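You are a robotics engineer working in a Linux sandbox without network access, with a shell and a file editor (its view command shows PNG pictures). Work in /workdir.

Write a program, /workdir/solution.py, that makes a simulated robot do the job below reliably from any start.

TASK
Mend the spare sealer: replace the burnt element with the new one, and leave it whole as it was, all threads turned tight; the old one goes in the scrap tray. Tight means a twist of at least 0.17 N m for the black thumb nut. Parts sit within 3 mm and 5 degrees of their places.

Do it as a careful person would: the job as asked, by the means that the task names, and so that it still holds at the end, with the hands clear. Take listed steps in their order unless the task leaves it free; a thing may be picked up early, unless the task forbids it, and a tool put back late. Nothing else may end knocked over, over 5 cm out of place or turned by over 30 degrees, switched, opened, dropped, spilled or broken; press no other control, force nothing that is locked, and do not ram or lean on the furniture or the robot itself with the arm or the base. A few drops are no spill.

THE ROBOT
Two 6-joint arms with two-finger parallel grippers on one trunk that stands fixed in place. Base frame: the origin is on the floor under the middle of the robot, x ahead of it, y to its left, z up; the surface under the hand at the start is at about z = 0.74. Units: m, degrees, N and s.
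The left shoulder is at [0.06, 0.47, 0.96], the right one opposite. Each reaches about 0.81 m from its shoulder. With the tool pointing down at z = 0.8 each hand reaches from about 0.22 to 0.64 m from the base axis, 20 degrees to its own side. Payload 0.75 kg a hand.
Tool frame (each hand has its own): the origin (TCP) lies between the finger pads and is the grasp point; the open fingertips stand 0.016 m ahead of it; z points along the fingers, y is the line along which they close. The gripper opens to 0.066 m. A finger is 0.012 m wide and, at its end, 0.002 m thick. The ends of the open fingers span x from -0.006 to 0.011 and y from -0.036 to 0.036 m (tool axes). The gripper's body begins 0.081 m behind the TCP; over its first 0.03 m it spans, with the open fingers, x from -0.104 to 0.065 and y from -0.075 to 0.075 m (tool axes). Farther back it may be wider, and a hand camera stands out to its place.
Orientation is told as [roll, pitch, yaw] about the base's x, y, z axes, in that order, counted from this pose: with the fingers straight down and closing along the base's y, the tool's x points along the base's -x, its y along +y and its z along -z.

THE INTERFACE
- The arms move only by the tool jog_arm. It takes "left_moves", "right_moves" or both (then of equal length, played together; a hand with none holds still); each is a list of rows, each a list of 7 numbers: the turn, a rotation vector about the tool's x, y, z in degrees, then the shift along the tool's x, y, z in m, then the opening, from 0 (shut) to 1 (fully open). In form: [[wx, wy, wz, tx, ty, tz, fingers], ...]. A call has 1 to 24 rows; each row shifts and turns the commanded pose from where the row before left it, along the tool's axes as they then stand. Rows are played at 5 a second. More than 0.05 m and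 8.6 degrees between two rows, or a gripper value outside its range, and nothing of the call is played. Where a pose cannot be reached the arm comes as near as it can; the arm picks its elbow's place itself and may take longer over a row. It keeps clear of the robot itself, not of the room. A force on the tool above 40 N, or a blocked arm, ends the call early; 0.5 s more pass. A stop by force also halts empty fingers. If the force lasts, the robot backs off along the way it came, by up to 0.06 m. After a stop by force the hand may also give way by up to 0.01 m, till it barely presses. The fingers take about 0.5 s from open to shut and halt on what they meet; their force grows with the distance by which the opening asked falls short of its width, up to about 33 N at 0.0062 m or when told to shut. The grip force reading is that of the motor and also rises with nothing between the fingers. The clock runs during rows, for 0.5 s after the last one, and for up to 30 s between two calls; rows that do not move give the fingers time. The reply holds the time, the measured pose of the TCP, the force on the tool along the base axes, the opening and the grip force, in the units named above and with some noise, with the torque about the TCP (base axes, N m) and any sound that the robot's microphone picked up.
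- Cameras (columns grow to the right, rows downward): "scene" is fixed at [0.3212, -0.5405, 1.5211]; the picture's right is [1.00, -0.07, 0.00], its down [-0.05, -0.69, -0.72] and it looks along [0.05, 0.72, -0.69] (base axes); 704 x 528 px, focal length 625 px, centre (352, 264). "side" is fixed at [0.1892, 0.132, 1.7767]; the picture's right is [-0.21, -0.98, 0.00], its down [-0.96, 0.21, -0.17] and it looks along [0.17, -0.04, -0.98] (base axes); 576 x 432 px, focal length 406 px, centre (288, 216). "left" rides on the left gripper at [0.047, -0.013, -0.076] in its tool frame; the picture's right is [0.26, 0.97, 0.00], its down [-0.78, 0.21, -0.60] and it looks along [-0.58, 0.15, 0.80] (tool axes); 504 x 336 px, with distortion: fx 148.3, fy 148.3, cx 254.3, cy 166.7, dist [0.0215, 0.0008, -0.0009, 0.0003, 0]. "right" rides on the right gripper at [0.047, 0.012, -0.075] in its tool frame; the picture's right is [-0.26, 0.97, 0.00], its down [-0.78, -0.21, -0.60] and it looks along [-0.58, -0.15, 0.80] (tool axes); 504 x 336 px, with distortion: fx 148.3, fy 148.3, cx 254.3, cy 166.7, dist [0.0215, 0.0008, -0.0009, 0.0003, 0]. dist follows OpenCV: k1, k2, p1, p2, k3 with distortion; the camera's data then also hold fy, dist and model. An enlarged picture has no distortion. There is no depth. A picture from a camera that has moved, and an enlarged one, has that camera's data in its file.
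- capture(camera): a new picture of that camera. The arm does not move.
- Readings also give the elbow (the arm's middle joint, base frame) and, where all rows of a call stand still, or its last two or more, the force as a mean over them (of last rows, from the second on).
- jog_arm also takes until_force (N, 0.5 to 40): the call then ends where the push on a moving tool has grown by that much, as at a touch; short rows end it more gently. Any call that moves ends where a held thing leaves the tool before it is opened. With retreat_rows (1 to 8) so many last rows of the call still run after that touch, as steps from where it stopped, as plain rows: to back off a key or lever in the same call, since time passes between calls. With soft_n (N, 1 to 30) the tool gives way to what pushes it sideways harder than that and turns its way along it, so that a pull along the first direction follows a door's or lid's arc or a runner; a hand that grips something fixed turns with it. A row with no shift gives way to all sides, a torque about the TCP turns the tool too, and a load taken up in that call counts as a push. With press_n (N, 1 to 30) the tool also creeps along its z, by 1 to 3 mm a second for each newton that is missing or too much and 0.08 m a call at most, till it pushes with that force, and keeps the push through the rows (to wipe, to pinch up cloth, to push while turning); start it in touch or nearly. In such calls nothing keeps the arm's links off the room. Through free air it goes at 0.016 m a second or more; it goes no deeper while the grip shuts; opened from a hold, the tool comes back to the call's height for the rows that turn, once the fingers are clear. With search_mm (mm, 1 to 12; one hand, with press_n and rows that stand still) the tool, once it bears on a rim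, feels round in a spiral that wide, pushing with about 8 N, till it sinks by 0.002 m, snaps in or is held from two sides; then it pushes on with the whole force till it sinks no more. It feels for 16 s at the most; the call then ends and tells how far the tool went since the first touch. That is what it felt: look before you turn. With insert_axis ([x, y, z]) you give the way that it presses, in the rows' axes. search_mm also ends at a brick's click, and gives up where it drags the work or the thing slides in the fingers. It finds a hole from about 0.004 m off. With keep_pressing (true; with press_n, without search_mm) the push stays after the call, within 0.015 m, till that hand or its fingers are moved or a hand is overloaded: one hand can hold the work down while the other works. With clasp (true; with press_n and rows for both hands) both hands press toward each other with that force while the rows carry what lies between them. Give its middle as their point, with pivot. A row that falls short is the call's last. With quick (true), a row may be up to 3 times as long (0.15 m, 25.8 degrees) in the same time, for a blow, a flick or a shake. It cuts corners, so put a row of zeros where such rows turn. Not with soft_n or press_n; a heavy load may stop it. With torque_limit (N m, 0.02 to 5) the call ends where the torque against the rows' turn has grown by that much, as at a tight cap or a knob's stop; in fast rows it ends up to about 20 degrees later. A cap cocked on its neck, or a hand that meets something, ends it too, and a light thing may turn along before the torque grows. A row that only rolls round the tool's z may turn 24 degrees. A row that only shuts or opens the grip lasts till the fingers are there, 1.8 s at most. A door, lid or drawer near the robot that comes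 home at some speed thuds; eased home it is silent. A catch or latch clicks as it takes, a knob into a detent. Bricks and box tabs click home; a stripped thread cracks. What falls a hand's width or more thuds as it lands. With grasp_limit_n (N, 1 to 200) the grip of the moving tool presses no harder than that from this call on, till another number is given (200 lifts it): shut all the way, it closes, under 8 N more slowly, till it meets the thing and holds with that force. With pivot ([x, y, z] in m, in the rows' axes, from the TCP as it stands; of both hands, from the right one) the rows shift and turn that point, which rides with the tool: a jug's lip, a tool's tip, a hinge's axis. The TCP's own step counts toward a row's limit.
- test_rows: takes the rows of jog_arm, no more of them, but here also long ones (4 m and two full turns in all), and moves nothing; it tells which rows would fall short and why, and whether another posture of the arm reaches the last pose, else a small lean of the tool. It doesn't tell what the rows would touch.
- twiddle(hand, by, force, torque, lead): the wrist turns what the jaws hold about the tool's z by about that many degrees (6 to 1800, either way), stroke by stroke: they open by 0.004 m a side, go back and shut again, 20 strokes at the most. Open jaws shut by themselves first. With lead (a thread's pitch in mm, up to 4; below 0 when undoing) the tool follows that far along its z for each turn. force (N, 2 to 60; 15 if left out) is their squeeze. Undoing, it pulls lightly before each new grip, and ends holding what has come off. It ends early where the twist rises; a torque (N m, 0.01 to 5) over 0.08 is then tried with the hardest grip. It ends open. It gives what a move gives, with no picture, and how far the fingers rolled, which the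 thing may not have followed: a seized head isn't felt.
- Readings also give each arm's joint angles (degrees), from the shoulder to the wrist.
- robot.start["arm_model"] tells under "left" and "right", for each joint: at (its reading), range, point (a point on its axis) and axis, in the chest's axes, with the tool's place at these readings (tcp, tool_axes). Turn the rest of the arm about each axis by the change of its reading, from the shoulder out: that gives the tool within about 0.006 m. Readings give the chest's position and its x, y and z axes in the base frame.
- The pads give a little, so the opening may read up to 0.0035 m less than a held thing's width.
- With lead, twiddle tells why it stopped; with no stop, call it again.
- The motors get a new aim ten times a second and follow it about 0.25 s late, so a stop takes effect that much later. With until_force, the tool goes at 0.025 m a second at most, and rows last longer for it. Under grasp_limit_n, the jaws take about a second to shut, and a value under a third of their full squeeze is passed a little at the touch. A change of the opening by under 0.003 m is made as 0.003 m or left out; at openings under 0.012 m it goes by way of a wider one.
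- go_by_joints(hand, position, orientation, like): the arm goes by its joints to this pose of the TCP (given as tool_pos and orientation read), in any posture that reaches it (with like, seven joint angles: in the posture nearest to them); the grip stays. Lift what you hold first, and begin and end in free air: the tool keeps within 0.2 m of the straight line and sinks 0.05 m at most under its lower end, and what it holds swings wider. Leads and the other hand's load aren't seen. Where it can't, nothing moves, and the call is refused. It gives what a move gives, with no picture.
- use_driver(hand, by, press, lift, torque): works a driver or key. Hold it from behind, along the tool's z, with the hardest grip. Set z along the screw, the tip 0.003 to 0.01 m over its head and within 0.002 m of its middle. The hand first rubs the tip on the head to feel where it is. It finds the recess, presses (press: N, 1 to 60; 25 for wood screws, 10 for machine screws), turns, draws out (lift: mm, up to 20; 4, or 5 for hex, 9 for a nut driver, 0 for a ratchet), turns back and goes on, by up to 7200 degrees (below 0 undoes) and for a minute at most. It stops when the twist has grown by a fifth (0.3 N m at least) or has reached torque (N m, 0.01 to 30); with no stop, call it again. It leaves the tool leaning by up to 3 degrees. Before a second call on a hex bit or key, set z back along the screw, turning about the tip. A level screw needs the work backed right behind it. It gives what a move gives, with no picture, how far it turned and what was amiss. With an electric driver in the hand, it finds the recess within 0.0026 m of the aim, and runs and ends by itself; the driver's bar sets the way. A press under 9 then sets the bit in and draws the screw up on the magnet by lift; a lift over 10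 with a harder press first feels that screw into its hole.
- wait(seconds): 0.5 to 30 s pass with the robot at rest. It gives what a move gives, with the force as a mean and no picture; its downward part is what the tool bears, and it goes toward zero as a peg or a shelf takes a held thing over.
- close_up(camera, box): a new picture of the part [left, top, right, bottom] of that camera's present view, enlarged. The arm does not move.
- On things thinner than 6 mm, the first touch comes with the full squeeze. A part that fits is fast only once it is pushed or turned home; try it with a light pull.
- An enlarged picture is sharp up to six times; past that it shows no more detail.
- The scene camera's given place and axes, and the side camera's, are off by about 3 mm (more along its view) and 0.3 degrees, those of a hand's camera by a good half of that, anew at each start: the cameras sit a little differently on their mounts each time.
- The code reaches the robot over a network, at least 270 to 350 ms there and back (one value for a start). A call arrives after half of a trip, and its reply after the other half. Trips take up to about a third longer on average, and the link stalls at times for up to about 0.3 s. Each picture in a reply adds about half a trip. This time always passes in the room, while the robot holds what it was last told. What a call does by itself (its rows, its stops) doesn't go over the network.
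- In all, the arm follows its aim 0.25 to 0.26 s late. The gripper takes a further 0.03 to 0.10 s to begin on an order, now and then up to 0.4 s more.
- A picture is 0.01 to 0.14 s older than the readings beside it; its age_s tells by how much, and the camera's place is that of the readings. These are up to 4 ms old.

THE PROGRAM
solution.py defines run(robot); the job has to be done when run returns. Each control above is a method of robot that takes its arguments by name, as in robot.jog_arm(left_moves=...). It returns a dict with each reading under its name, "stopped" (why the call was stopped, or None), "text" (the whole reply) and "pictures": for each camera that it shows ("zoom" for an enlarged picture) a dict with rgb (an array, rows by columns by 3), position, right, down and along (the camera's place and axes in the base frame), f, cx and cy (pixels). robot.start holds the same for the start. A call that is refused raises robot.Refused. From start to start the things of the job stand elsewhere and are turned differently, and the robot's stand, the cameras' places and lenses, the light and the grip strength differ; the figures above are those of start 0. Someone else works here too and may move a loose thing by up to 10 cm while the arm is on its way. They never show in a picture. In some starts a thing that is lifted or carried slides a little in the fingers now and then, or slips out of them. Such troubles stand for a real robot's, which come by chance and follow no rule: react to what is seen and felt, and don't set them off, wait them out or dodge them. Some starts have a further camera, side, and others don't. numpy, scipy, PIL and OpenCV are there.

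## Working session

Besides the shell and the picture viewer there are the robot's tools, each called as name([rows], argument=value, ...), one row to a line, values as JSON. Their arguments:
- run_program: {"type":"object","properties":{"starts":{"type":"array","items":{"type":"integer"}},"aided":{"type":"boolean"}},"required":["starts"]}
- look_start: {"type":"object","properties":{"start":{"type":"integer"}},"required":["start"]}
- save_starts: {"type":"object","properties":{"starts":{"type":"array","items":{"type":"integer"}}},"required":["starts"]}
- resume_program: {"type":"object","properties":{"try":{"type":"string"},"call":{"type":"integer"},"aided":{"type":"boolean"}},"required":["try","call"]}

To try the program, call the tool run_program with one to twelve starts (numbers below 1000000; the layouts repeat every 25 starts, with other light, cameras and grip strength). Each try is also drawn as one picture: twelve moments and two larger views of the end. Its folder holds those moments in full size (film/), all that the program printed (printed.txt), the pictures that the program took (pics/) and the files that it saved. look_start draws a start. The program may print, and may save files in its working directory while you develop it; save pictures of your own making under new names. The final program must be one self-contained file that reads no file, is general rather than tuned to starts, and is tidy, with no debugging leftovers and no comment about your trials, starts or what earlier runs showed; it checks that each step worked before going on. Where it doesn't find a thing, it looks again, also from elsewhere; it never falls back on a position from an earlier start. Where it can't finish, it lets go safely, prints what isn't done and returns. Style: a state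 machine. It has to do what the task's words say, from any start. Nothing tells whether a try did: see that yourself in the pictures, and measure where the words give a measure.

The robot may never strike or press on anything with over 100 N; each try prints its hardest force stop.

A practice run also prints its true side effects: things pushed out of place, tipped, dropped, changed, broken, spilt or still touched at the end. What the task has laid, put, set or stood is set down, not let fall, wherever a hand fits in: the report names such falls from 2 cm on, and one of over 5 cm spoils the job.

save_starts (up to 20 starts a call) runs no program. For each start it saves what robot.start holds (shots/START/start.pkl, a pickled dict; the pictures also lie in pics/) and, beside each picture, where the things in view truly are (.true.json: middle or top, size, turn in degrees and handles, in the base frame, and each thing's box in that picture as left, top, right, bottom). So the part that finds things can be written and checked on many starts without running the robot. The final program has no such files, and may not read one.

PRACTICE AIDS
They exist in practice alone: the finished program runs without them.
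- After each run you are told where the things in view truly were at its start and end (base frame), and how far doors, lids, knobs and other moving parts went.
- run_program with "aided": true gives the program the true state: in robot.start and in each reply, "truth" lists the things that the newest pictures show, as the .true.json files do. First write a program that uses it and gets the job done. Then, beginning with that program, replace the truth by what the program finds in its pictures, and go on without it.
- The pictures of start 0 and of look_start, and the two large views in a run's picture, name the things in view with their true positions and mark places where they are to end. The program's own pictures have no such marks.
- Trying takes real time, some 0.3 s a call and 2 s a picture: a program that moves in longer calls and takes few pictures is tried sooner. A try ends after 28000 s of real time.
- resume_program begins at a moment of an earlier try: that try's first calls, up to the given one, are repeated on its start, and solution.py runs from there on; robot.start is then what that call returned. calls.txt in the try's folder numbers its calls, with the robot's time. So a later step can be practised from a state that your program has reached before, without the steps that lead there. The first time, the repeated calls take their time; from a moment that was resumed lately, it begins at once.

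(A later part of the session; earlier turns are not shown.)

```bash
cd /workdir && cat src/f_room.py
```

```text
# ---------------------------------------------------------------- keeping clear

NUT_GRIP = np.array([3.5, 0, 11]) * MM
TRAVEL_HEIGHT = TABLE + 89 * MM
ROOMY, CRAMPED = 12, 4


def pick(options, least=CRAMPED):
    """Of tuples that begin with a margin: the first roomy one, or else the best; None if even that is below least."""
    best = None
    for option in filter(None, options):
        if option[0] >= ROOMY:
            return option
        if option[0] > (best[0] if best else least):
            best = option
    return best


def box_distance(P, boxes):
    boxes = np.array(boxes)[:, :, None] * MM
    outside = np.maximum(np.maximum(boxes[:, 0] - P, P - boxes[:, 1]), 0)
    return np.sqrt((outside ** 2).sum(-1).min())


def line_distance(P, a, b):
    along = np.clip((P - a) @ (b - a) / np.sum((b - a) ** 2), 0, 1)
    return np.linalg.norm(P - a - along[:, None] * (b - a), axis=1).min()


def nut_grasp(underside, yaw, lean):
    """The tool pose that holds an upright nut with the fingertips' lowest corner 4.5 mm above its underside."""
    return pointing_down(underside + EZ * (4.5 + 4.5 * np.cos(lean) + 5 * abs(np.sin(lean))) * MM, yaw, lean, NUT_GRIP)


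def holds(part, free):
    """Tool poses in the part's frame by which it can be held, the best first; free is the room (mm) under it.

    A strip is taken off its middle, so that the hand's camera sees one hole from above and the other between the fingers.
    """
    if part.is_nut:
        return [nut_grasp(np.zeros(3), 0, lean * DEG) for lean in (0, -10, 10, -20, 20, -29, 29, 38)]
    tips = max(part.box[1, 2] - 12, 1.5 - max(free, 0))
    return [pointing_down(np.array([x, 0, tips + 5 * abs(np.sin(lean))]) * MM, 0, lean, (0.004, 0, 0.0155))
            for xs in ((38, 26), (12, 60)) for lean in np.array([0, 10, 20, -10, 30, 38]) * DEG for x in xs]


def gape(part):
    """The opening (mm) with which the fingers pass the part."""
    return 2 * part.box[1, 1] + 13


class Room:
    """Keeps the hands, their loads and the forearms off the sealer, the leaflet behind it and the loose things."""

    HAND = (((-16, -76, -98), (16, 76, -69)), ((16, -25, -98), (65, 25, -70)),
            ((-104, -24, -135), (-20, 24, -88)), ((-30, -30, -230), (30, 30, -96)))
    CORNERS = np.vstack([wire(box, 999) for box in HAND])
    FINGERS = ((-4, 10, 6, 8, 16), (-7, 12, 10, 0, 8), (-11, 13, 17, -12, 0), (-16, 17, 22, -26, -12), (-28, 25, 26, -69, -26))
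    RAISED = frame(turn(-115 * DEG * EY), (-159 * MM, 0, 100 * MM))
    TALL = np.vstack([wire(CHEEKS), apply(RAISED, wire(((0, -16, -8), (295, 16, 35)))),
                      apply(RAISED, wire(((85, -8, -33), (240, 8, -8)))),
                      [(x * MM, (175 + 0.7 * z) * MM, z * MM) for x in range(-250, 300, 25) for z in range(0, 270, 25)]])
    BARE = np.vstack([wire(BODY), wire(((-110, -5, 48), (110, 5, 60)))] + [wire(((x - 2, -2, 60), (x + 2, 2, 78))) for x in (-STUD_X, STUD_X)])
    RAILS = np.vstack([wire(rail, 6) for rail in RAILS])
    STAND = np.array([(x, y, z) for x, z in ((0.13, 0.82), (0.178, 0.82), (0.178, 0.79)) for y in np.arange(-0.6, 0.6, 0.015)])

    def __init__(self, scene):
        self.scene, self.sealer = scene, scene.sealer

    def fingers(self, opening):
        return [((x0, -opening / 2 - y, z0), (x1, opening / 2 + y, z1)) for x0, x1, y, z0, z1 in self.FINGERS]

    def clearance(self, arm, q, opening):
        T, axes, points = arm.chain.links(q + arm.error[:6])
        T = T @ twist(arm.error[6:])
        here = inv(T) @ self.sealer.pose
        tall, stand = apply(here, self.TALL), apply(inv(T), self.STAND)
        low = [self.BARE] + [apply(part.seat, part.wire) for part in self.scene.parts if self.scene.mounted(part)]
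        found = [box_distance(np.vstack([tall, stand, apply(here, np.vstack(low))]), self.HAND),
                 box_distance(np.vstack([tall, stand]), self.fingers(opening)) + 6 * MM,
                 apply(T, self.CORNERS)[:, 2].min() - TABLE - 22 * MM]
        if arm.load:
            found.append(box_distance(apply(inv(arm.load.local), np.vstack([tall, stand])), [arm.load.box]))
        _, shoulder, elbow, middle, wrist, _ = points
        motor, tall = -arm.side * 11 * MM * axes[4], apply(self.sealer.pose, self.TALL)
        links = ((shoulder, elbow, 45), (elbow, elbow + 0.15 * (middle - elbow), 48), (elbow, middle, 28), (middle + motor, wrist + motor, 38))
        return min(found + [line_distance(tall, a, b) - radius * MM for a, b, radius in links])

    def margin(self, arm, opening, *poses):
        """The room (mm) that the arm has at these poses; a degree that a joint has to spare counts as about 2 mm."""
        found = []
        for T in poses:
            q, spare = arm.posture(T)
            if q is None:
                return 2 * spare
            found += [2 + 2 * spare, self.clearance(arm, q, opening) / MM]
        return min(found)

    def lowest(self, arm, T):
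        """The height of the lowest point of the fingertips and their load, with the tool at T."""
        P = [apply(T, (0.004, 0, 0.016))]
        if arm.load:
            P += list(apply(T @ arm.load.local, arm.load.corners))
        return np.min(P, 0)[2]

    def above(self, arm, T):
        """T, raised to where the hand and its load pass over everything but the press arm."""
        return shift(z=max(0.0, TRAVEL_HEIGHT - self.lowest(arm, T))) @ T

    def route(self, arm, goal, opening):
        """Joint angles on a clear way to the goal."""
        start, end = arm.pose_at(arm.aim), arm.posture(goal)[0]
        if end is None:
            raise Trouble(f"the {arm.hand} hand cannot reach there")
        floor = min(self.lowest(arm, start), self.lowest(arm, goal), TRAVEL_HEIGHT) - 4 * MM
        margin = min(ROOMY * MM, *[self.clearance(arm, q, opening) - 2 * MM for q in (arm.aim, end)])
        away = self.sealer.pose[:3, :3]
        for detour in ((0, 0, 0), (0, 0, 30), (30, -30, 10), (0, -60, 10), (60, 0, 10), (60, -60, 20), (0, -120, 20), (50, -150, 50)):
            stops = [arm.posture(shift(*away @ detour * MM) @ T)[0] for T in (start, goal)] if any(detour) else []
            for vias in [[q] for q in stops] + [stops]:
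                if all(q is not None for q in vias):
                    path = arm.sweep([arm.aim, *vias, end])
                    if all(self.lowest(arm, arm.pose_at(q)) > floor and self.clearance(arm, q, opening) > margin for q in path):
                        return path
        raise Trouble(f"there is no clear way for the {arm.hand} hand")

    def travel(self, arm, goal, opening=None):
        opening = arm.opening if opening is None or arm.load else opening
        arm.follow(self.route(arm, goal, max(opening, arm.width)), opening)

    def vantages(self, arm, target, distance):
        """Poses from which the hand's camera sees the target from the robot's side, the most upright first."""
        home = np.arctan2(*(arm.chain.shoulder - target)[1::-1]) % (2 * np.pi)
        for lean in np.array([10, 20, 30, 0, 40, 50, -15, 60]) * DEG:
            for share in (0.3, 0.0, 0.6, 1.0, -0.5, -1.0):
                eye = arm.mount[:3, 3] + distance * unit((-0.18, 0, 1))
                T = self.above(arm, pointing_down(target, np.pi + share * (home - np.pi), lean, eye))
                if self.margin(arm, OPENING, T, shift(0.015, 0, 0) @ T) > ROOMY:
                    yield T
                    break

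    def standoff(self, arm, T, opening, attempt):
        """A clear pose some way above T, another one at each attempt."""
        steps = (0, 0, 45), (20, 0, 40), (10, -30, 35), (40, 0, 25), (0, 0, 20), (20, -20, 15)
        for step in np.roll(steps, -2 * attempt, axis=0):
            above = shift(*self.sealer.pose[:3, :3] @ step * MM) @ T
            if self.margin(arm, opening, above) > ROOMY:
                return above
        return T

    def strokes(self, arm, nut):
        """Ways to turn a nut: merit, lean, and the tool's yaws from the clockwise end on."""
        point = nut.pose[:3, 3]
        yaws = np.arctan2(*(arm.chain.shoulder - point)[1::-1]) + np.arange(-175, 176, 6.25) * DEG
        for lean in np.array([0, 10, -10, 20, -20, 29, -29, 36, -36, 42]) * DEG:
            best, run = [], []
            for yaw in yaws:
                T = nut_grasp(point, yaw, lean)
                run = run + [yaw] if self.margin(arm, gape(nut), T, self.above(arm, T)) > ROOMY else []
                best = max(best, run, key=len)
            trim = max(0, (len(best) - 29) // 2)
            best = np.array(best[trim:len(best) - trim])
            if len(best) > 4:
                yield np.ptp(best) - abs(lean), lean, best

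    def turned(self, arm, part, T):
        """The poses that look just like T, those that suit the arm best first."""
        if part.is_nut:
            home = np.arctan2(*(arm.chain.shoulder - T[:3, 3])[1::-1])
            return [flat(*T[:2, 3], home + d * DEG, T[2, 3]) for d in sorted(range(-165, 181, 15), key=abs)]
        return sorted([T, T @ spin(np.pi * EZ)], key=lambda each: -arm.side * each[1, 0])

    def neighbours(self, part):
        """Points on the sealer's body and on the parts that lie about, but this one."""
        return np.vstack([apply(each.pose, each.wire) for each in self.scene.loose(part) + [self.sealer]])

    def access(self, arm, part, T, hold):
        """The margin with which the hand comes down on the part at T, or with it."""
        tool, rest, tray = T @ hold, self.scene.rest, self.scene.tray
        P = np.vstack([self.neighbours(part), apply(tray.pose, tray.wire), apply(rest.pose, self.RAILS)])
        fingers = box_distance(apply(inv(tool), P), self.fingers(gape(part) - 4)) / MM
        return min(3 * fingers + 1, self.margin(arm, gape(part), tool, shift(z=max(0.0, TRAVEL_HEIGHT - T[2, 3])) @ tool))

    def spot(self, arm, part, hold, goal, now):
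        """The margin and the pose, in the goal's frame, of a free spot for the part that suits this hold; or None."""
        if goal is self.scene.tray:
            return self.tray_spot(arm, part, hold, now)
        if goal is self.sealer:
            spots = [part.seat]
        else:
            xs, ys = ((20, -20, 35, -35, 0), (-4, 8, 25)) if part.is_nut else ((0, 15, -15), (38, 32, 44, 26, -42))
            others, apart = self.neighbours(part), (14 if part.is_nut else 7) * MM
            spots = [shift(x * MM, y * MM, self.scene.level(part, goal) * MM) for y in ys for x in xs]
            spots = [T for T in spots if box_distance(apply(inv(goal.pose @ T), others), [part.box]) > apart]
        return pick((self.access(arm, part, T, hold), inv(goal.pose) @ T) for spot in spots
                    for T in self.turned(arm, part, goal.pose @ spot) if part.is_nut or T[:3, 0] @ now[:3, 0] > -0.3)

    def tray_spot(self, arm, part, hold, now):
        """The tray lies at the edge of the reach, so search for the tilt and the least height that get the strip into it."""
        tray = self.scene.tray
        facing = np.eye(4) if tray.pose[:3, 0] @ now[:3, 0] > 0 else spin(np.pi * EZ)
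        hull = np.vstack([part.corners] + [apply(hold, finger_corners(gape(part) - 4, side)[:4]) for side in (-1, 1)])

        def rate(p):
            T = twist(np.r_[p[:2] * MM, 0, p[3:] * DEG]) @ facing
            P = apply(T, hull) / MM
            T = shift(z=(7 + abs(p[2]) - P[:, 2].min()) * MM) @ T
            inside = (np.array([132, 34.5]) - np.abs(P[:, :2])).min()
            fall = T[2, 3] / MM - 4
            margin = min(self.access(arm, part, tray.pose @ T, hold), 1.5 * inside, 2 * (42 - fall), 20)
            return margin - 0.15 * fall - np.clip(fall - 15, 0, 7), T

        chance, p = np.random.default_rng(0), np.array([0.0, 2, 3, 8, 0, 0])
        best = rate(p)
        for width in np.geomspace(8, 1, 600 if arm.load else 150):
            q = p + width * chance.normal(size=6) * (1, 1, 1, 1, 0.4, 0.4)
            other = rate(q)
            if other[0] > best[0]:
                p, best = q, other
            if best[0] < -6 * width and not arm.load:
                break
        return pick([best], -5 if arm.load else CRAMPED)

    def ways(self, arms, part, goal):
        """Ways to take the part so that it can be brought to the goal: margin, arm, hold, and the part's pose turned to suit."""
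        arms = sorted(arms, key=lambda arm: np.linalg.norm(arm.chain.shoulder - (part.pose + goal.pose)[:3, 3] / 2))
        for hold in holds(part, (part.pose[2, 3] - self.scene.floor(part.pose[:3, 3])) / MM):
            for arm in arms:
                start = pick((self.access(arm, part, T, hold), T) for T in self.turned(arm, part, part.pose))
                end = start and self.spot(arm, part, hold, goal, start[1])
                if end:
                    yield min(start[0], end[0]), arm, hold, start[1]
```

```bash
cd /workdir && cat src/g_job.py
```

```text
# ---------------------------------------------------------------- the job

class Missing(Trouble):
    def __init__(self, thing, where="where it was"):
        super().__init__(f"the {thing.name} is not {where}")
        self.thing = thing


class Job:
    """The state machine. A state does one step and checks it, or raises Trouble; decide picks the state that follows."""

    PATIENCE = 9
    TWIST = 0.21

    def __init__(self, robot):
        self.link = Link(robot)
        self.arms = [Arm(self.link, hand) for hand in HANDS]
        self.scene = scene = Scene(self.link, self.arms)
        self.room = Room(scene)
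        front, rear = scene.nuts
        self.tasks = [(front, scene.rest), (rear, scene.rest), (scene.cover, scene.rest), (scene.burnt, scene.tray),
                      (scene.new, scene.sealer), (scene.cover, scene.sealer), (rear, scene.sealer), (front, scene.sealer)]
        self.arm, self.surveyed, self.uncalibrated, self.missing, self.tight = self.arms[0], False, list(self.arms), [], []
        self.troubles, self.fewest = 0, len(self.tasks)

    def run(self):
        state = self.decide()
        while state:
            try:
                state()
                state = self.decide()
            except Trouble as why:
                print(f"{state.__name__}: {why}")
                self.troubles += 1
                if isinstance(why, Missing):
                    self.missing[:0] = [self.scene.rest] * (why.thing.holder is self.scene.rest) + [why.thing]
                state = self.back_off if self.troubles <= self.PATIENCE else None
        self.finish()

    def decide(self):
        if not self.surveyed:
            return self.survey
        if self.uncalibrated:
            return self.calibrate
        if self.missing:
            return self.search
        while self.tasks and self.is_done(*self.tasks[0]):
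            self.tasks.pop(0)
        if len(self.tasks) < self.fewest:
            self.troubles, self.fewest = 0, len(self.tasks)
        if not self.tasks:
            return None
        part, goal = self.tasks[0]
        if self.arm.load:
            return self.fit if goal is self.scene.sealer else self.set_down
        if part.is_nut and self.scene.mounted(part):
            return self.tighten if goal is self.scene.sealer else self.undo
        return self.take

    def is_done(self, part, goal):
        return part.holder is goal and (part in self.tight or not (part.is_nut and goal is self.scene.sealer))

    # ------------------------------------------------------------ pieces of the states

    def use(self, arm):
        if arm is not self.arm:
            self.room.travel(self.arm, self.arm.home)
            self.arm = arm

    def look(self, thing):
        if not self.scene.watch(self.arm, thing):
            raise Missing(self.scene.sealer if self.scene.mounted(thing) and not self.scene.sealer.seen else thing)

    def rise(self, pace=10):
        self.arm.move(self.room.above(self.arm, self.arm.pose_at(self.arm.aim)), pace=pace)

    def close_in(self, thing, aim, height, opening):
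        """Come from above to height mm over the tool pose aim(), which follows what is seen of the thing on the way."""
        arm, room, planned = self.arm, self.room, aim()
        room.travel(arm, room.standoff(arm, room.above(arm, planned), opening, self.troubles), opening)
        self.look(thing)
        if gap(planned, aim()) > 20 * MM:
            raise Trouble(f"the {thing.name} has moved")
        low = shift(z=height * MM) @ aim()
        room.travel(arm, room.above(arm, low))
        if self.room.lowest(arm, low) < TRAVEL_HEIGHT:
            arm.move(low)
        self.look(thing)

    def seize(self, part):
        self.arm.grip(0)
        if abs(self.arm.width + 0.7 - 2 * part.box[1, 1]) > 3:
            raise Missing(part, "between the fingers")

    def carry(self, part):
        part.put(part.pose, self.arm)
        part.local[1, 3] = 0
        self.arm.load = part

    def release(self, holder):
        """Let go of the load, rise, and see where it has come to lie."""
        part, self.arm.load = self.arm.load, None
        part.put(flat(*part.pose[:2, 3], heading(part.pose), TABLE + self.scene.level(part, holder) * MM), holder)
        self.arm.grip(gape(part) - 4)
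        self.rise()
        self.look(part)
        self.scene.lodge(part)
        if part.holder is not holder:
            raise Trouble(f"the {part.name} does not lie right on the {holder.name}")

    def prepare_turning(self, nut, way, suits=lambda arm, lean: True):
        """Choose a hand and its strokes (way 1 undoes), and bring it to the start of the first: lean, yaws."""
        options = sorted([(*each, arm) for arm in self.arms for each in self.room.strokes(arm, nut)], key=lambda each: -each[0])
        choice = next((each for each in options if suits(each[3], each[1])), None)
        if choice is None:
            raise Trouble(f"no hand can turn the {nut.name}")
        _, lean, yaws, arm = choice
        yaws = yaws[::way]
        self.use(arm)
        self.close_in(nut, lambda: nut_grasp(nut.pose[:3, 3], yaws[-1], lean), 18, gape(nut))
        arm.move(*[nut_grasp(nut.pose[:3, 3] + 18 * MM * EZ, yaw, lean) for yaw in yaws[::-1]], pace=20)
        self.look(nut)
        arm.settle(nut_grasp(nut.pose[:3, 3] + 15 * MM * EZ, yaws[0], lean), within=1.5)
        arm.move(nut_grasp(nut.pose[:3, 3], yaws[0], lean), pace=5)
        return lean, yaws

    def stroke(self, nut, lean, yaws, pull, **options):
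        """Grip the nut and turn it, pulling up by pull mm (or pressing): whether it went all the way, and by how many mm the hand rose."""
        arm = self.arm
        self.look(nut)
        poses = [nut_grasp(nut.pose[:3, 3] + z * MM * EZ, yaw, lean) for yaw, z in zip(yaws, np.linspace(0, pull, len(yaws)))]
        arm.settle(poses[0], within=1.2)
        self.seize(nut)
        before = arm.pose[2, 3]
        self.scene.bearings.doubt(2, 1)
        return arm.move(*poses[1:], pace=20, free=False, **options), (arm.pose[2, 3] - before) / MM

    def follows(self, height):
        """Whether what the fingers hold comes along as the hand rises by this many mm."""
        before = self.arm.pose[2, 3]
        self.arm.move(shift(z=height * MM) @ self.arm.pose_at(self.arm.aim), pace=3, free=False)
        return self.arm.pose[2, 3] - before > 0.6 * height * MM

    def swing_back(self, nut, lean, yaws):
        """Open and go back to the start of the stroke; returns the turns that it has made."""
        reached = np.argmax(np.cos(yaws - heading(self.arm.pose)))
        poses = [nut_grasp(nut.pose[:3, 3], yaw, lean) for yaw in yaws[reached::-1]]
        self.arm.move(poses[0], opening=gape(nut), hold=2, free=False)
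        self.arm.move(*poses[1:] or poses, pace=20)
        return abs(yaws[reached] - yaws[0]) / (2 * np.pi)

    # ------------------------------------------------------------ the states

    def survey(self):
        """Take the hands out of the fixed cameras' way and find the things roughly."""
        scene = self.scene
        for arm in self.arms:
            arm.anchor()
            _, y, z = arm.pose[:3, 3]
            arm.move(pointing_down(np.array([arm.home[0, 3], y, max(z, 0.98)]), np.pi), arm.home, pace=35)
        views = scene.fixed_views()
        scene.sealer.put(flat(0.45, 0, -np.pi / 2))
        for thing, around in ((scene.sealer, scene.sealer), (scene.rest, scene.sealer), (scene.tray, scene.sealer), (scene.new, scene.rest)):
            found = scene.candidates(thing, views, around.pose, 0.12 if thing is scene.new else 0.28, 40)
            thing.put(found[0] if found else around.pose)
        scene.bearings.begin(scene.sealer.pose)
        scene.new.put(scene.new.pose, scene.rest)
        self.surveyed, self.missing = True, [scene.tray, scene.rest, scene.new]

    def calibrate(self):
        """Find where a hand's camera sits, and by the sight of the sealer where the hand truly is."""
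        arm, sealer = self.uncalibrated[0], self.scene.sealer
        self.use(arm)
        for T in self.room.vantages(arm, apply(sealer.pose, (0.02, 0, 0.05)), 0.25):
            self.room.travel(arm, T)
            if arm.fit_mount() and self.scene.search(arm, sealer, sealer.pose):
                self.uncalibrated.pop(0)
                return
        raise Trouble(f"the {arm.hand} hand's camera shows no sealer")

    def search(self):
        """Look for a missing thing from above its last place, then where the fixed cameras suggest."""
        thing, scene, arm = self.missing[0], self.scene, self.arm
        last = thing.pose
        thing.put(last)
        if thing is scene.sealer:
            scene.bearings.doubt(15, 4)

        def places():
            yield last
            self.room.travel(arm, arm.home)
            yield from scene.candidates(thing, scene.fixed_views(), last, 0.25, 90)[:3]
            yield from [shift(x, y) @ last for x, y in ((0, 0.1), (0, -0.1), (0.1, 0), (-0.08, 0))]

        found = scene.search(arm, thing, last)
        for T in [] if found else places():
            vantage = next(self.room.vantages(arm, T[:3, 3], 0.22), None)
            if vantage is not None:
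                self.room.travel(arm, vantage, OPENING)
                found = scene.search(arm, thing, T)
                if found:
                    break
        if not found:
            raise Trouble(f"the {thing.name} is not to be found")
        self.missing.pop(0)

    def undo(self):
        nut, goal = self.tasks[0]
        lean, yaws = self.prepare_turning(
            nut, 1, lambda arm, lean: self.room.spot(arm, nut, nut_grasp(np.zeros(3), 0, lean), goal, nut.pose) is not None)
        turns = 0
        while turns < 10:
            nearly_off = turns > 4.2 or nut.local[2, 3] > (NUT_SEAT + 3) * MM
            _, rose = self.stroke(nut, lean, yaws, 5 * nearly_off)
            if nearly_off and rose > 2.5 and self.follows(5):
                nut.put(self.arm.pose @ inv(nut_grasp(np.zeros(3), 0, lean)))
                self.carry(nut)
                self.rise(pace=4)
                return
            turns += self.swing_back(nut, lean, yaws)
        raise Trouble(f"the {nut.name} does not come off")

    def take(self):
        part, goal = self.tasks[0]
        way = pick(self.room.ways(self.arms, part, goal))
        if way is None:
            raise Trouble(f"no hand can bring the {part.name} to the {goal.name}")
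        _, arm, hold, T = way
        part.put(T, part.holder)
        self.use(arm)
        self.close_in(part, lambda: part.pose @ hold, 18, gape(part))
        arm.settle(shift(z=14 * MM) @ part.pose @ hold, within=1.5)
        arm.move(part.pose @ hold, pace=4)
        arm.settle(part.pose @ hold, tries=2)
        self.seize(part)
        self.carry(part)
        arm.move(shift(z=24 * MM) @ arm.pose_at(arm.aim), pace=3)
        self.rise()

    def destination(self):
        """A function that gives the tool pose at which the load lies on a free spot of the task's goal."""
        part, goal = self.tasks[0]
        spot = self.room.spot(self.arm, part, inv(part.local), goal, part.pose)
        if spot is None:
            raise Trouble(f"the {self.arm.hand} hand cannot bring the {part.name} to the {goal.name}")
        return lambda z=0: shift(z=z * MM) @ goal.pose @ spot[1] @ inv(part.local)

    def set_down(self):
        (part, goal), arm = self.tasks[0], self.arm
        aim = self.destination()
        self.close_in(goal, aim, 30, arm.width)
        arm.settle(aim(22), within=2)
        arm.move(aim(-1), pace=4, free=False)
        self.release(goal)

    def fit(self):
        """Lower the load onto its studs."""
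        part, arm, scene = self.arm.load, self.arm, self.scene
        aim = self.destination()
        hover = STUD_TOP + 5 - part.seat[2, 3] / MM - (7.5 if part is scene.cover else 0)
        depth = THREAD * part.is_nut
        self.close_in(scene.sealer, aim, hover + 3, arm.width)
        for _ in range(5):
            arm.settle(aim(hover), apply(part.local, part.marks), within=0.6)
            self.look(scene.sealer)
            say('hover', scene.misfit(part))
            if part.seen and scene.misfit(part)[0] < 1.0:
                break
        if not part.seen or scene.misfit(part)[0] > 2.5:
            raise Trouble(f"the {part.name} could not be lined up with its studs")
        for wiggle in np.outer((0, 1.5, 2.5), scene.sealer.pose[:3, 1]) * MM:
            arm.move(*[shift(*side * wiggle) @ aim(depth - 2) for side in (1, -1, 0)], pace=2, free=False)
            self.look(scene.sealer)
            aside, high = scene.misfit(part)
            say('fit', aside, high)
            if aside > 3 or high > 10:
                raise Trouble(f"the {part.name} did not go onto its studs")
            if high < depth + 2.5:
                break
        self.release(scene.sealer)
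        say('fitted', scene.misfit(part))

    def tighten(self):
        """Run the nut down until two strokes in a row are stopped by its twist."""
        nut = self.tasks[0][0]
        lean, yaws = self.prepare_turning(nut, -1)
        turns = stalls = 0
        while stalls < 2:
            if turns > 7.5:
                raise Trouble(f"the {nut.name} does not come tight")
            free, rose = self.stroke(nut, lean, yaws, -3, torque_limit=self.TWIST)
            say('tighten', f'{turns:.2f} {free} z {nut.local[2, 3] / MM:.2f} rose {rose:.1f} roll {self.arm.reading("wrist_torque") @ self.arm.pose[:3, 2]:.3f}', self.arm.reading('wrist_torque'), self.arm.width)
            stalls = 0 if free else stalls + 1
            turns += self.swing_back(nut, lean, yaws)
        self.rise()
        self.look(nut)
        if self.scene.misfit(nut)[1] > 3:
            self.tasks.insert(0, (nut, self.scene.rest))
            raise Trouble(f"the {nut.name} binds above its seat")
        self.tight.append(nut)

    def back_off(self):
        """After trouble: note what has slipped out, let go of what is not being carried, and rise.

        A load that keeps giving trouble is put back, to be taken anew.
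        """
        arm, part = self.arm, self.arm.load
        detour = part, self.scene.sealer if part is self.scene.burnt else self.scene.rest
        if part and arm.width < 2 * part.box[1, 1] - 5:
            part.put(part.pose)
            arm.load = None
            self.missing.insert(0, part)
        elif part and self.troubles % 3 == 0 and self.tasks[0] != detour:
            self.tasks.insert(0, detour)
        if not arm.load:
            arm.grip(max(arm.opening, min(OPENING, arm.width + 10)))
        if self.surveyed:
            self.rise(pace=5)

    def finish(self):
        """Put down what is still held, take the hand away and tell how things stand."""
        arm, undone = self.arm, [task for task in self.tasks]
        try:
            if arm.load:
                drop = self.room.lowest(arm, arm.pose) - self.scene.floor(arm.load.pose[:3, 3]) - 12 * MM
                arm.move(shift(z=-max(drop, 0)) @ arm.pose, pace=4, free=False)
                arm.load = None
            arm.grip(min(OPENING, arm.width + 10))
            if self.surveyed:
                self.rise()
                self.room.travel(arm, arm.home)
        except Trouble as why:
            print(f"finish: {why}")
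        for part, goal in undone:
            print(f"Not done: {part.name} to the {goal.name}")
        if not undone:
            print("Done: the new element is in, the cover is on, both nuts are tight and the old element is in the tray.")


def run(robot):
    Job(robot).run()
```

```bash
cd /workdir && cat mk.py dev/debug.py dev/mock.py dev/ed.py; cat dev/s.sh dev/tr.sh dev/ev.py; ls runs | tail -30; nproc; cp -r src bak/src_ctx6
```

```text
#!/usr/bin/env python
"""mk.py [run call] [extra.py] [stop=..]: build the debug solution, optionally resuming from a snapshot"""
import sys,glob,pickle,base64,os
src=''.join(open(f).read() for f in sorted(glob.glob('/workdir/src/*.py')))
a=sys.argv[1:]
if a[:1]==['final']: open('/workdir/solution.py','w').write(src); sys.exit()
src+=open('/workdir/dev/debug.py').read()
if a and a[0].startswith('runs/'):
    d=pickle.load(open(f'{a[0]}/snap{int(a[1]):04d}.pkl','rb')); st=a[0]+'/start.pkl'
    if not os.path.exists(st): st=sorted(glob.glob('runs/*_'+a[0].split('_')[-1]+'/start.pkl'))[-1]
    d.update(pickle.load(open(st,'rb')))
    src+=f"\nSNAP_N={int(a[1])}\nSNAP={base64.b64encode(pickle.dumps(d))!r}\n"; a=a[2:]
for x in a:
    src+=f"\nDBG['{x.split('=')[0]}']={x.split('=')[1]}\n" if '=' in x else '\n'+open(x).read()
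open('/workdir/solution.py','w').write(src); compile(src,'s','exec')

# ---- development hooks
import pickle, time, os
np.set_printoptions(precision=2, suppress=True, linewidth=170)
DBG = dict(n=0, k=0, log=[], fits=[])
DBG['f'] = open('dbg.txt', 'w', buffering=1)
def say(*a): print(f"[{DBG['n']}]", *a, file=DBG['f'])
def truth(name): return [t for t in DBG.get('truth', []) if name in t['name']]
_call = Link.call
def call(self, control, **k):
    r = _call(self, control, **k); DBG['n'] += 1
    if r.get('truth') and r.get('pictures'): DBG['truth'] = r['truth']
    DBG['log'].append((DBG['n'], control, k, {a: b for a, b in r.items() if a not in ('pictures', 'text', 'truth')}))
    if r.get('stopped') or 'out of reach' in r['text'] or 'sound' in r['text']: say('  !!', r.get('stopped'), [l for l in r['text'].split('\n') if not l.startswith(('left_', 'right_', 'chest', 'time_s')) and 'joints allow' not in l])
    return r
Link.call = call
_picture = Link.picture
def picture(self, camera, box):
    v = _picture(self, camera, box); v.n = DBG['n']; v.camera = camera; v.told = v.pose.copy(); return v
Link.picture = picture
def overlay(v, T, E, img=None):
    img = (255 * (v.rgb / 255.) ** .75).astype(np.uint8) if img is None else img
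    e, uv, n, ok = match(v, T, E, 2)
    p = v.pixels(apply(T, e[:, :3])); good = ok & (np.abs(((p - uv) * n).sum(1)) < 1)
    for a, m, g in zip(p, n, good):
        t = np.array([-m[1], m[0]]) * 1.2
        cv2.line(img, tuple(((a - t) * 16).astype(int).tolist()), tuple(((a + t) * 16).astype(int).tolist()), (0, 255, 0) if g else (255, 0, 255), 1, cv2.LINE_AA, 4)
    return img
_fit = Fit.__init__
def fit_init(self, views, T, model, prior, *a, **k):
    _fit(self, views, T, model, prior, *a, **k); DBG['k'] += 1
    name = getattr(model, '__name__', 'm')
    self.dbg = (views, model, name); DBG['last'] = self
def save_fit(self, tag):
    views, model, name = self.dbg; name = tag
    DBG['fits'].append(dict(name=name, n=[v.n for v in views], T=self.T, share=self.share, hits=self.hits, pose=views[0].pose.copy(), clear=[cv2.imencode('.png', v.clear)[1] for v in views]))
    E = model(inv(self.T)[:3, 3]); im = np.hstack([cv2.resize(overlay(v, self.T, E), (504, 332)) for v in views])
    cv2.putText(im, f"{views[0].n} {name} {self.share:.2f} {self.hits:.0f}", (4, 14), 0, 0.5, (255, 255, 0), 1)
    cv2.imwrite(f"fit{views[0].n:04d}_{tag.split()[0]}.jpg", im[..., ::-1], [1, 88])
Fit.__init__ = fit_init
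def mmdeg(x): return np.r_[x[:3] / MM, x[3:] / DEG]
_sight = Bearings.sight
def sight(self, arm, views, model, guess=None):
    before = inv(self.sealer.pose) @ arm.pose
    ok = _sight(self, arm, views, model, guess); f = DBG['last']; after = inv(self.sealer.pose) @ arm.pose
    save_fit(f, 'sealer'); say('  sight', arm.hand, ok, f'{f.share:.2f} {f.hits:.0f} corr', r1((after[:3, 3] - before[:3, 3]) / MM), r1(untwist(after @ inv(before))[3:] / DEG), 'S', r1(self.x[24:] / [MM, MM, DEG]))
    return ok
Bearings.sight = sight
DBG['joints'] = []
_follow = Arm.follow
def follow(self, path, opening=None, hold=1, free=True, **k):
    out = _follow(self, path, opening, hold, False, **k); q = self.joints
    DBG['joints'].append((self.hand, free, q, self.chain.solve(self.command, q)[0], self.way.copy(), self.aim.copy()))
    if free: self.learn()
    A, B = self.pose_at(q), self.pose_at(path[-1])
    if DBG.get('moves'): say('  move', self.hand, len(path), 'miss', (apply(A, (0, 0, .012)) - apply(B, (0, 0, .012))) / MM, untwist(A @ inv(B))[3:] / DEG, 'q', (q / DEG).round())
    return out
Arm.follow = follow
def dump(): pickle.dump((DBG['log'], DBG['fits'], DBG['joints']), open('log.pkl', 'wb'))

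def r1(x): return '(' + ' '.join(f'{v:.1f}' for v in x) + ')'
_sfit = Scene.fit
def sfit(self, thing, views, guesses, prior, *a):
    made = []; init = Fit.__init__
    def spy(f, *a, **k): init(f, *a, **k); made.append(f)
    Fit.__init__ = spy
    try: out = _sfit(self, thing, views, guesses, prior, *a)
    finally: Fit.__init__ = init
    if not made: say('  see', thing.name, 'no guesses'); return out
    f = max(made, key=lambda f: f.hits * f.share); save_fit(f, thing.name); P = views[0].pose @ f.T
    say('  see', thing.name, 'held' if isinstance(thing.holder, Arm) else '', out is not None, f'{f.share:.2f} {f.hits:.0f} n{made.index(f)}/{len(made)} moved', r1(mmdeg(untwist(inv(guesses[0]) @ P))), 'sd', r1(mmdeg(np.sqrt(np.diag(f.cov)))[:3]), 'onS', r1((inv(self.sealer.pose) @ P)[:3, 3] / MM))
    return out
Scene.fit = sfit
_stand = Scene.fit_stand
def fit_stand(self, stand, views, guesses=None):
    T = stand.pose; _stand(self, stand, views, guesses); f = DBG['last']; d = mmdeg(untwist(inv(T) @ stand.pose))
    if not guesses and (np.abs(d).max() > 2.5 or DBG.get('target') is stand):
        save_fit(f, stand.name); say('  track', stand.name, stand.seen, f'{f.share:.2f} {f.hits:.0f} moved', r1(d[[0, 1, 5]]), 'onS', r1((inv(self.sealer.pose) @ stand.pose)[:2, 3] / MM))
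Scene.fit_stand = fit_stand
_watch = Scene.watch
def watch(self, arm, thing, *a): DBG['target'] = thing; return _watch(self, arm, thing, *a)
Scene.watch = watch
_print = print
def print(*a, **k):
    if k: return _print(*a, **k)
    if a[0].startswith(('Done', 'Traceback')) or 'Error' in a[0] or (a[0].startswith('Not done') and not DBG.get('told')): _print(*a); DBG['told'] = 1
def brief(): return '; '.join(f"{t['name'].split()[-1] if 'element' not in t['name'] else t['name'][:3]} {r1(np.array(t['centre']) / MM)} {t.get('yaw')} {t.get('tilt')}" for t in DBG.get('truth', []) if 'centre' in t and any(k in t['name'] for k in ('nut', 'cover', 'element')))
def snapshot(job):
    s = job.scene; T = [s.sealer, s.rest, s.tray] + s.parts; H = [None] + job.arms + T
    return dict(x=s.bearings.x, P=s.bearings.P, seen=s.bearings.seen_at, things=[(H.index(t.holder), t.local) for t in T], tasks=[(H.index(a), H.index(b)) for a, b in job.tasks], tight=[H.index(t) for t in job.tight], arm=job.arms.index(job.arm),
                arms=[dict(mount=a.mount, told_mount=a.told_mount, error=a.error, opening=a.opening, bias=a.bias, aim=a.aim, way=a.way, command=a.command, load=H.index(a.load)) for a in job.arms], missing=[H.index(t) for t in job.missing])
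def wrap(name):
    f = getattr(Job, name)
    def g(self):
        say('STATE', name, [(p.name, g.name) for p, g in self.tasks[:1]], f"t={self.link.state['time_s']:.0f}")
        if self.surveyed and not self.uncalibrated: pickle.dump(snapshot(self), open(f"snap{DBG['n']:04d}.pkl", 'wb'))
        if name == DBG.get('stop') or len(self.tasks) == DBG.get('stop'): raise KeyboardInterrupt
        try: f(self)
        except Trouble as e: say('TROUBLE', e); raise
        finally:
            if DBG.get('truth'): say('  truth', brief())
    g.__name__ = name; setattr(Job, name, g)
for name in 'survey calibrate search undo take set_down fit tighten back_off finish'.split():
    if hasattr(Job, name): wrap(name)
def run(robot):
    import traceback
    try:
        if 'SNAP' in globals():
            import base64
            d = pickle.loads(base64.b64decode(SNAP)); DBG['n'] = SNAP_N
            robot.start['arm_model'] = d['arm_model']; keep = Arm.anchor; Arm.anchor = lambda self: None
            robot.start['pictures'] = {**{k: dict(v, rgb=np.zeros(v['rgb'], np.uint8)) for k, v in d['pictures'].items()}}
            job = Job(robot); Arm.anchor = keep; s = job.scene; T = [s.sealer, s.rest, s.tray] + s.parts; H = [None] + job.arms + T
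            s.bearings.x, s.bearings.P, s.bearings.seen_at = d['x'], d['P'], d['seen']
            for t, (h, l) in zip(T, d['things']): t.holder, t.local = H[h], l
            for a, v in zip(job.arms, d['arms']): a.__dict__.update(v); a.load = H[v['load']]
            job.tasks = [(H[a], H[b]) for a, b in d['tasks']] if 'tasks' in d else job.tasks[len(job.tasks) - d['left']:]; job.tight = [H[i] for i in d.get('tight', [])]; job.arm = job.arms[d['arm']]; job.surveyed, job.uncalibrated, job.missing = True, [], [H[i] for i in d['missing']]
        else:
            pickle.dump(dict(arm_model=robot.start['arm_model'], pictures={k: dict(v, rgb=v['rgb'].shape) for k, v in robot.start['pictures'].items()}), open('start.pkl', 'wb'))
            job = Job(robot)
        (EXPERIMENT if 'EXPERIMENT' in globals() else Job.run)(job)
    except KeyboardInterrupt: pass
    except Exception: say(traceback.format_exc()); print(traceback.format_exc()[-400:])
    finally: dump(); say('END')
"""Offline smoke test: ideal arms, oracle vision. mock.py seed... ; seeds <12 are the saved layouts; env EV=move|slip"""
exec(open('/workdir/dev/t2.py').read())
import traceback, io, contextlib
say=lambda *a:0
BASE=pickle.load(open('shots/0/start.pkl','rb'))
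def layout(n,rng):
    if n<12: return sealer_true(n),tp(n,'strip rest',0),tp(n,'scrap tray',0)
    S=flat(rng.uniform(.43,.49),rng.choice([-1,1])*rng.uniform(.03,.13),rng.uniform(-106,-72)*DEG)
    return S,flat(*apply(S,(rng.uniform(-.06,.065),-rng.uniform(.122,.152),0))[:2],heading(S)+rng.uniform(-12,12)*DEG),flat(*apply(S,(rng.uniform(-.025,.025),rng.uniform(.102,.12),0))[:2],heading(S)+rng.uniform(-7,7)*DEG)
class Mock:
    class Refused(Exception): pass
    def __init__(s,n,ev):
        s.rng=rng=np.random.default_rng(n); s.start=dict(BASE); s.t=0; s.n=0; s.ev=ev; s.notes=[]
        S,R,T=layout(n,rng); s.true={'sealer':S,'strip rest':R,'scrap tray':T,'new element':R@shift(0,-.044,.016),'cover':S@shift(z=.0575),'burnt element':S@shift(z=.06),'front nut':S@shift(.1,0,.0665),'rear nut':S@shift(-.1,0,.0665)}
        s.turns={'front nut':0.,'rear nut':0.}; s.ch={h:Chain(BASE,h) for h in HANDS}; s.q={h:np.array(BASE[h+'_joint angles'])[s.ch[h].used]*DEG for h in HANDS}
        s.cmd={h:s.ch[h].pose(s.q[h]) for h in HANDS}; s.w={h:66. for h in HANDS}; s.held={h:None for h in HANDS}; s.tq={h:0 for h in HANDS}; s.force=200; s.when=rng.integers(0,8); s.after=rng.integers(1,30); s.carried=0
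    def goto(s,h,T):
        c=s.ch[h]; q,ok=c.solve(T,s.q[h]); ok=ok and (q>c.range[:,0]-.05).all() and (q<c.range[:,1]+.05).all(); s.cmd[h]=T
        if ok: sag,play=c.trail(q-c.trail(q)[0]); s.q[h]=np.clip(s.q[h],q-sag-play,q-sag+play)
        return ok
    def reply(s,stopped=None,text=''):
        s.n+=1; r=dict(stopped=stopped,text=text,time_s=s.t)
        if s.n>4000: raise RuntimeError('endless')
        for h in HANDS:
            T=s.ch[h].pose(s.q[h]); a=np.zeros(7); a[s.ch[h].used]=s.q[h]/DEG
            r.update({h+'_tool_pos':T[:3,3],h+'_orientation':Rotation.from_matrix(T[:3,:3]*(-1,1,-1)).as_euler('xyz',degrees=True),h+'_joint angles':a,h+'_grip_width':s.w[h]*MM,h+'_grasp_force':min(33,s.force),h+'_wrist_torque':np.array([0,0,s.tq[h]]),h+'_contact_force':np.zeros(3)})
        return r
    def go_by_joints(s,hand,position,orientation,like): s.goto(hand,read_pose(position,orientation)); return s.reply()
    def wait(s,seconds): return s.reply()
    def drop(s,h):
        name=s.held[h][0]; s.held[h]=None; T=s.true[name]; P=apply(inv(s.true['sealer']),T[:3,3])/MM; nut='nut' in name
        if name in s.turns: return
        if abs(P[1])<2 and abs(abs(P[0])-100*nut)<2:
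            s.true[name]=s.true['sealer']@shift(np.sign(P[0])*.1*nut,0,.0713 if nut else .0575 if name=='cover' else .06)
            if nut: s.turns[name]=6.
            return
        z=0
        for k,box,zz in(('sealer',BODY,48),('strip rest',REST,5 if nut else 16),('scrap tray',TRAY,4)):
            Q=apply(inv(s.true[k]),T[:3,3])[:2]/MM
            if (Q>box[0][:2]).all() and (Q<box[1][:2]).all(): z=zz
        if z==48 and abs(P[1])<18: T=shift(*s.true['sealer'][:3,1]*(np.sign(P[1])*18-P[1])*MM)@T
        s.true[name]=flat(*T[:2,3],heading(T),TABLE+z*MM)
    def jog_arm(s,left_moves=None,right_moves=None,**k):
        h='left' if left_moves else 'right'; rows=left_moves or right_moves; s.force=k.get('grasp_limit_n',s.force); s.t+=.5; assert len(rows)<=24
        for r in rows: assert np.linalg.norm(r[3:6])<=.05 and np.linalg.norm(r[:3])<=8.6,r
        for r in rows:
            A=s.ch[h].pose(s.q[h]); s.t+=.2
            if not s.goto(h,s.cmd[h]@twist(np.r_[r[3:6],np.array(r[:3])*DEG])): return s.reply(text='out of reach')
            T=s.ch[h].pose(s.q[h]); op=r[6]*66
            if s.held[h] and op>s.w[h]+1: s.drop(h)
            if s.held[h]:
                name,L=s.held[h]
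                if name in s.turns:
                    s.turns[name]+=untwist(T@inv(A))[5]/2/np.pi
                    if s.turns[name]<-.005 and 'torque_limit' in k: s.turns[name]=0; return s.reply('stopped: the torque grew')
                    s.tq[h]=.15+(s.turns[name]<=0)*.02*min(33,s.force); s.turns[name]=max(0,s.turns[name]); s.true[name][2,3]=TABLE+(66.5+.8*min(6,s.turns[name]))*MM
                    up=(T@L)[2,3]-s.true[name][2,3]
                    if s.turns[name]>6 and up>.001: del s.turns[name]
                    else: s.q[h]=s.ch[h].solve(shift(z=-up)@T,s.q[h])[0]
                else:
                    s.true[name]=T@L; s.carried+=(8-len(s.job.tasks)==s.when)
                    if s.ev=='slip' and s.carried==s.after: s.ev=None; s.drop(h); s.w[h]=0; s.notes.append(f'slip {name} {apply(inv(s.true["sealer"]),s.true[name][:3,3])/MM}'); return s.reply('the held thing left the tool')
                continue
            s.w[h]=op
            for p in s.job.scene.parts:
                L=inv(T)@s.true[p.name]; P=apply(inv(L),(.004,0,.013))/MM
                if op<2*p.box[1,1] and abs(P[0])<p.box[1,0] and abs(P[1])<8 and -9<P[2]<p.box[1,2]: s.held[h]=p.name,L; s.w[h]=2*p.box[1,1]-.7; break
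        return s.reply()
    def disturb(s):
        if s.ev=='move' and 8-len(s.job.tasks)==s.when and not s.job.missing and not s.job.uncalibrated:
            s.ev=None; part,goal=s.job.tasks[0]; name=os.environ.get('WHAT') or (goal.name if s.job.scene.mounted(part) else s.rng.choice([part.name,'strip rest'])); th={t.name:t for t in [s.job.scene.sealer,s.job.scene.rest,s.job.scene.tray]+s.job.scene.parts}
            group=[name]+[p.name for p in s.job.scene.parts if p.holder is th[name]]
            for _ in range(300):
                a=s.rng.uniform(0,7); D=shift(*s.rng.uniform(.03,.1)*np.array([np.cos(a),np.sin(a)]),TABLE-s.true[name][2,3])
                W=np.vstack([apply(D@s.true[g],th[g].wire) for g in group])
                if W[:,0].min()>.2 and W[:,0].max()<.66 and all(box_distance(apply(inv(s.true[o]),W)*(1,1,0),[t.box*(1,1,0)])>.008 for o,t in th.items() if o not in group):
                    for g in group: s.true[g]=D@s.true[g]
                    s.notes.append(f'moved {name} to {s.true[name][:2,3]/MM}'); return
class V:
    def __init__(s,pose): s.pose=pose; s.clear=np.zeros(1)
    def hide(s,*a): pass
    def shows(s,p): P=apply(inv(s.pose),p); return P[2]>.02 and abs(P[0])<1.7*P[2] and abs(P[1])<1.13*P[2]
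def oracle(thing,views,near):
    T=M.true[thing.name]
    if views and not any(views[0].shows(p) for p in apply(T,thing.corners)): return None
    return flat(*T[:2,3],heading(near),T[2,3]) if thing.is_nut else T if T[:3,0]@near[:3,0]>0 else T@spin(np.pi*EZ)
def mfit(self,thing,views,guesses,prior,least=0):
    T=oracle(thing,views,guesses[0]) if guesses else None; thing.seen=T is not None and min(gap(T,g) for g in guesses)<.008; return T if thing.seen else None
def msight(self,arm,views,model,guess=None):
    model(np.array([0,-.1,.2])); T=M.true['sealer']
    if gap(T,self.sealer.pose if guess is None else guess)>.01: return False
    self.begin(T); return True
def mcand(self,thing,views,near,span,turns):
    T=oracle(thing,views,near); return [T] if T is not None and np.abs(T-near)[:2,3].max()<span else []
_fs=Scene.fit_stand; Scene.fit_stand=lambda s,t,v,g=None:_fs(s,t,v,g or [t.pose])
Scene.fit,Bearings.sight,Scene.candidates,Scene.fixed_views=mfit,msight,mcand,lambda s:[]
Arm.look=lambda s,points=():M.disturb() or [V(s.pose@s.mount)]; Arm.fit_mount=lambda s:True
if __name__=='__main__':
  for n in [k for a in sys.argv[1:] for k in (range(*map(int,a.split(':'))) if ':' in a else [int(a)])]:
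    M=Mock(n,os.environ.get('EV')); t=time.time(); out=io.StringIO(); lay=' '.join(f'{M.true[k][:2,3]/MM}{heading(M.true[k])/DEG:.0f}' for k in('sealer','strip rest','scrap tray'))
    with contextlib.redirect_stdout(out):
        try: M.job=Job(M); M.job.run()
        except Exception: print(traceback.format_exc()[-900:])
    L=out.getvalue().split('\n'); ok=any(l.startswith('Done') for l in L); L=[l for l in dict.fromkeys(L) if l and not l.startswith(('Done','Not done'))]
    if not ok or not os.environ.get('Q'): print(n,'OK' if ok else 'FAIL '+lay,f'{M.t:.0f}s cpu {time.time()-t:.0f}',*M.notes,'|',' | '.join(L),flush=True)
class Ed:
    def __init__(s,p): s.p=p; s.s=open(p).read()
    def __enter__(s): return s
    def __exit__(s,e,*a):
        if e is None: open(s.p,'w').write(s.s)
    def rep(s,a,b): assert s.s.count(a)==1,(a,s.s.count(a)); s.s=s.s.replace(a,b)
    def cut(s,a,b,new): assert s.s.count(a)==1,(a,s.s.count(a)); i=s.s.index(a); j=s.s.index(b,i); s.s=s.s[:i]+new+s.s[j:]
A,B,C,D,E,F,G=['/workdir/src/'+f+'.py' for f in 'a_head b_vision c_shapes d_arm e_scene f_room g_job'.split()]
#!/bin/bash
# s.sh run a b [width]: log lines of calls a..b
awk -v a=$2 -v b=$3 '{n=substr($1,2,length($1)-2)+0} n>=a && n<=b' runs/$1/dbg.txt | sed 's/ corr.* S (/ S(/; s/   / /; s/np.float64//g; s/\([0-9]\.[0-9][0-9]\)[0-9]*/\1/g' | cut -c1-${4:-200}
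#!/bin/bash
# tr.sh run before after [nth]: context round a TROUBLE
n=$(grep -v "truth" $1/dbg.txt | grep -n TROUBLE | sed -n "${4:-1}p" | cut -d: -f1)
grep -v "truth" $1/dbg.txt | sed -n "$((n-$2)),$((n+$3))p" | sed 's/ corr.* S (/ S(/; s/   / /' | cut -c1-170
exec(open('/workdir/dev/snap.py').read())
import functools
@functools.lru_cache(None)
def rundata(run):
    log,fits,_=pickle.load(open(run+'/log.pkl','rb')); ns=[l[0] for l in log if l[1]=='close_up']
    fs=sorted(glob.glob(run+'/pics/*_zoom.png'),key=lambda f:int(os.path.basename(f).split('_')[0])); return fits,dict(zip(ns,fs))
def viewsof(run,f):
    V=[]
    for n,c in zip(f['n'],f['clear']):
        v=View(load(rundata(run)[1][n])); v.pose=f['pose']; v.clear=cv2.imdecode(c,0); V.append(v)
    return V
def cases(pattern,name):
    for run in sorted(glob.glob('runs/'+pattern)):
        for f in rundata(run)[0]:
            if f['name']==name and all(n in rundata(run)[1] for n in f['n']): yield run,f
013_start5
014_start0
014_start4
015_start0
015_start4
016_start0
016_start3
016_start4
017_start4
018_start0
018_start3
018_start4
018_start5
019_start0
019_start3
019_start4
019_start5
020_start0
021_start0
021_start1
021_start10
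021_start11
021_start2
021_start3
021_start4
021_start5
021_start6
021_start7
021_start8
021_start9
2
```

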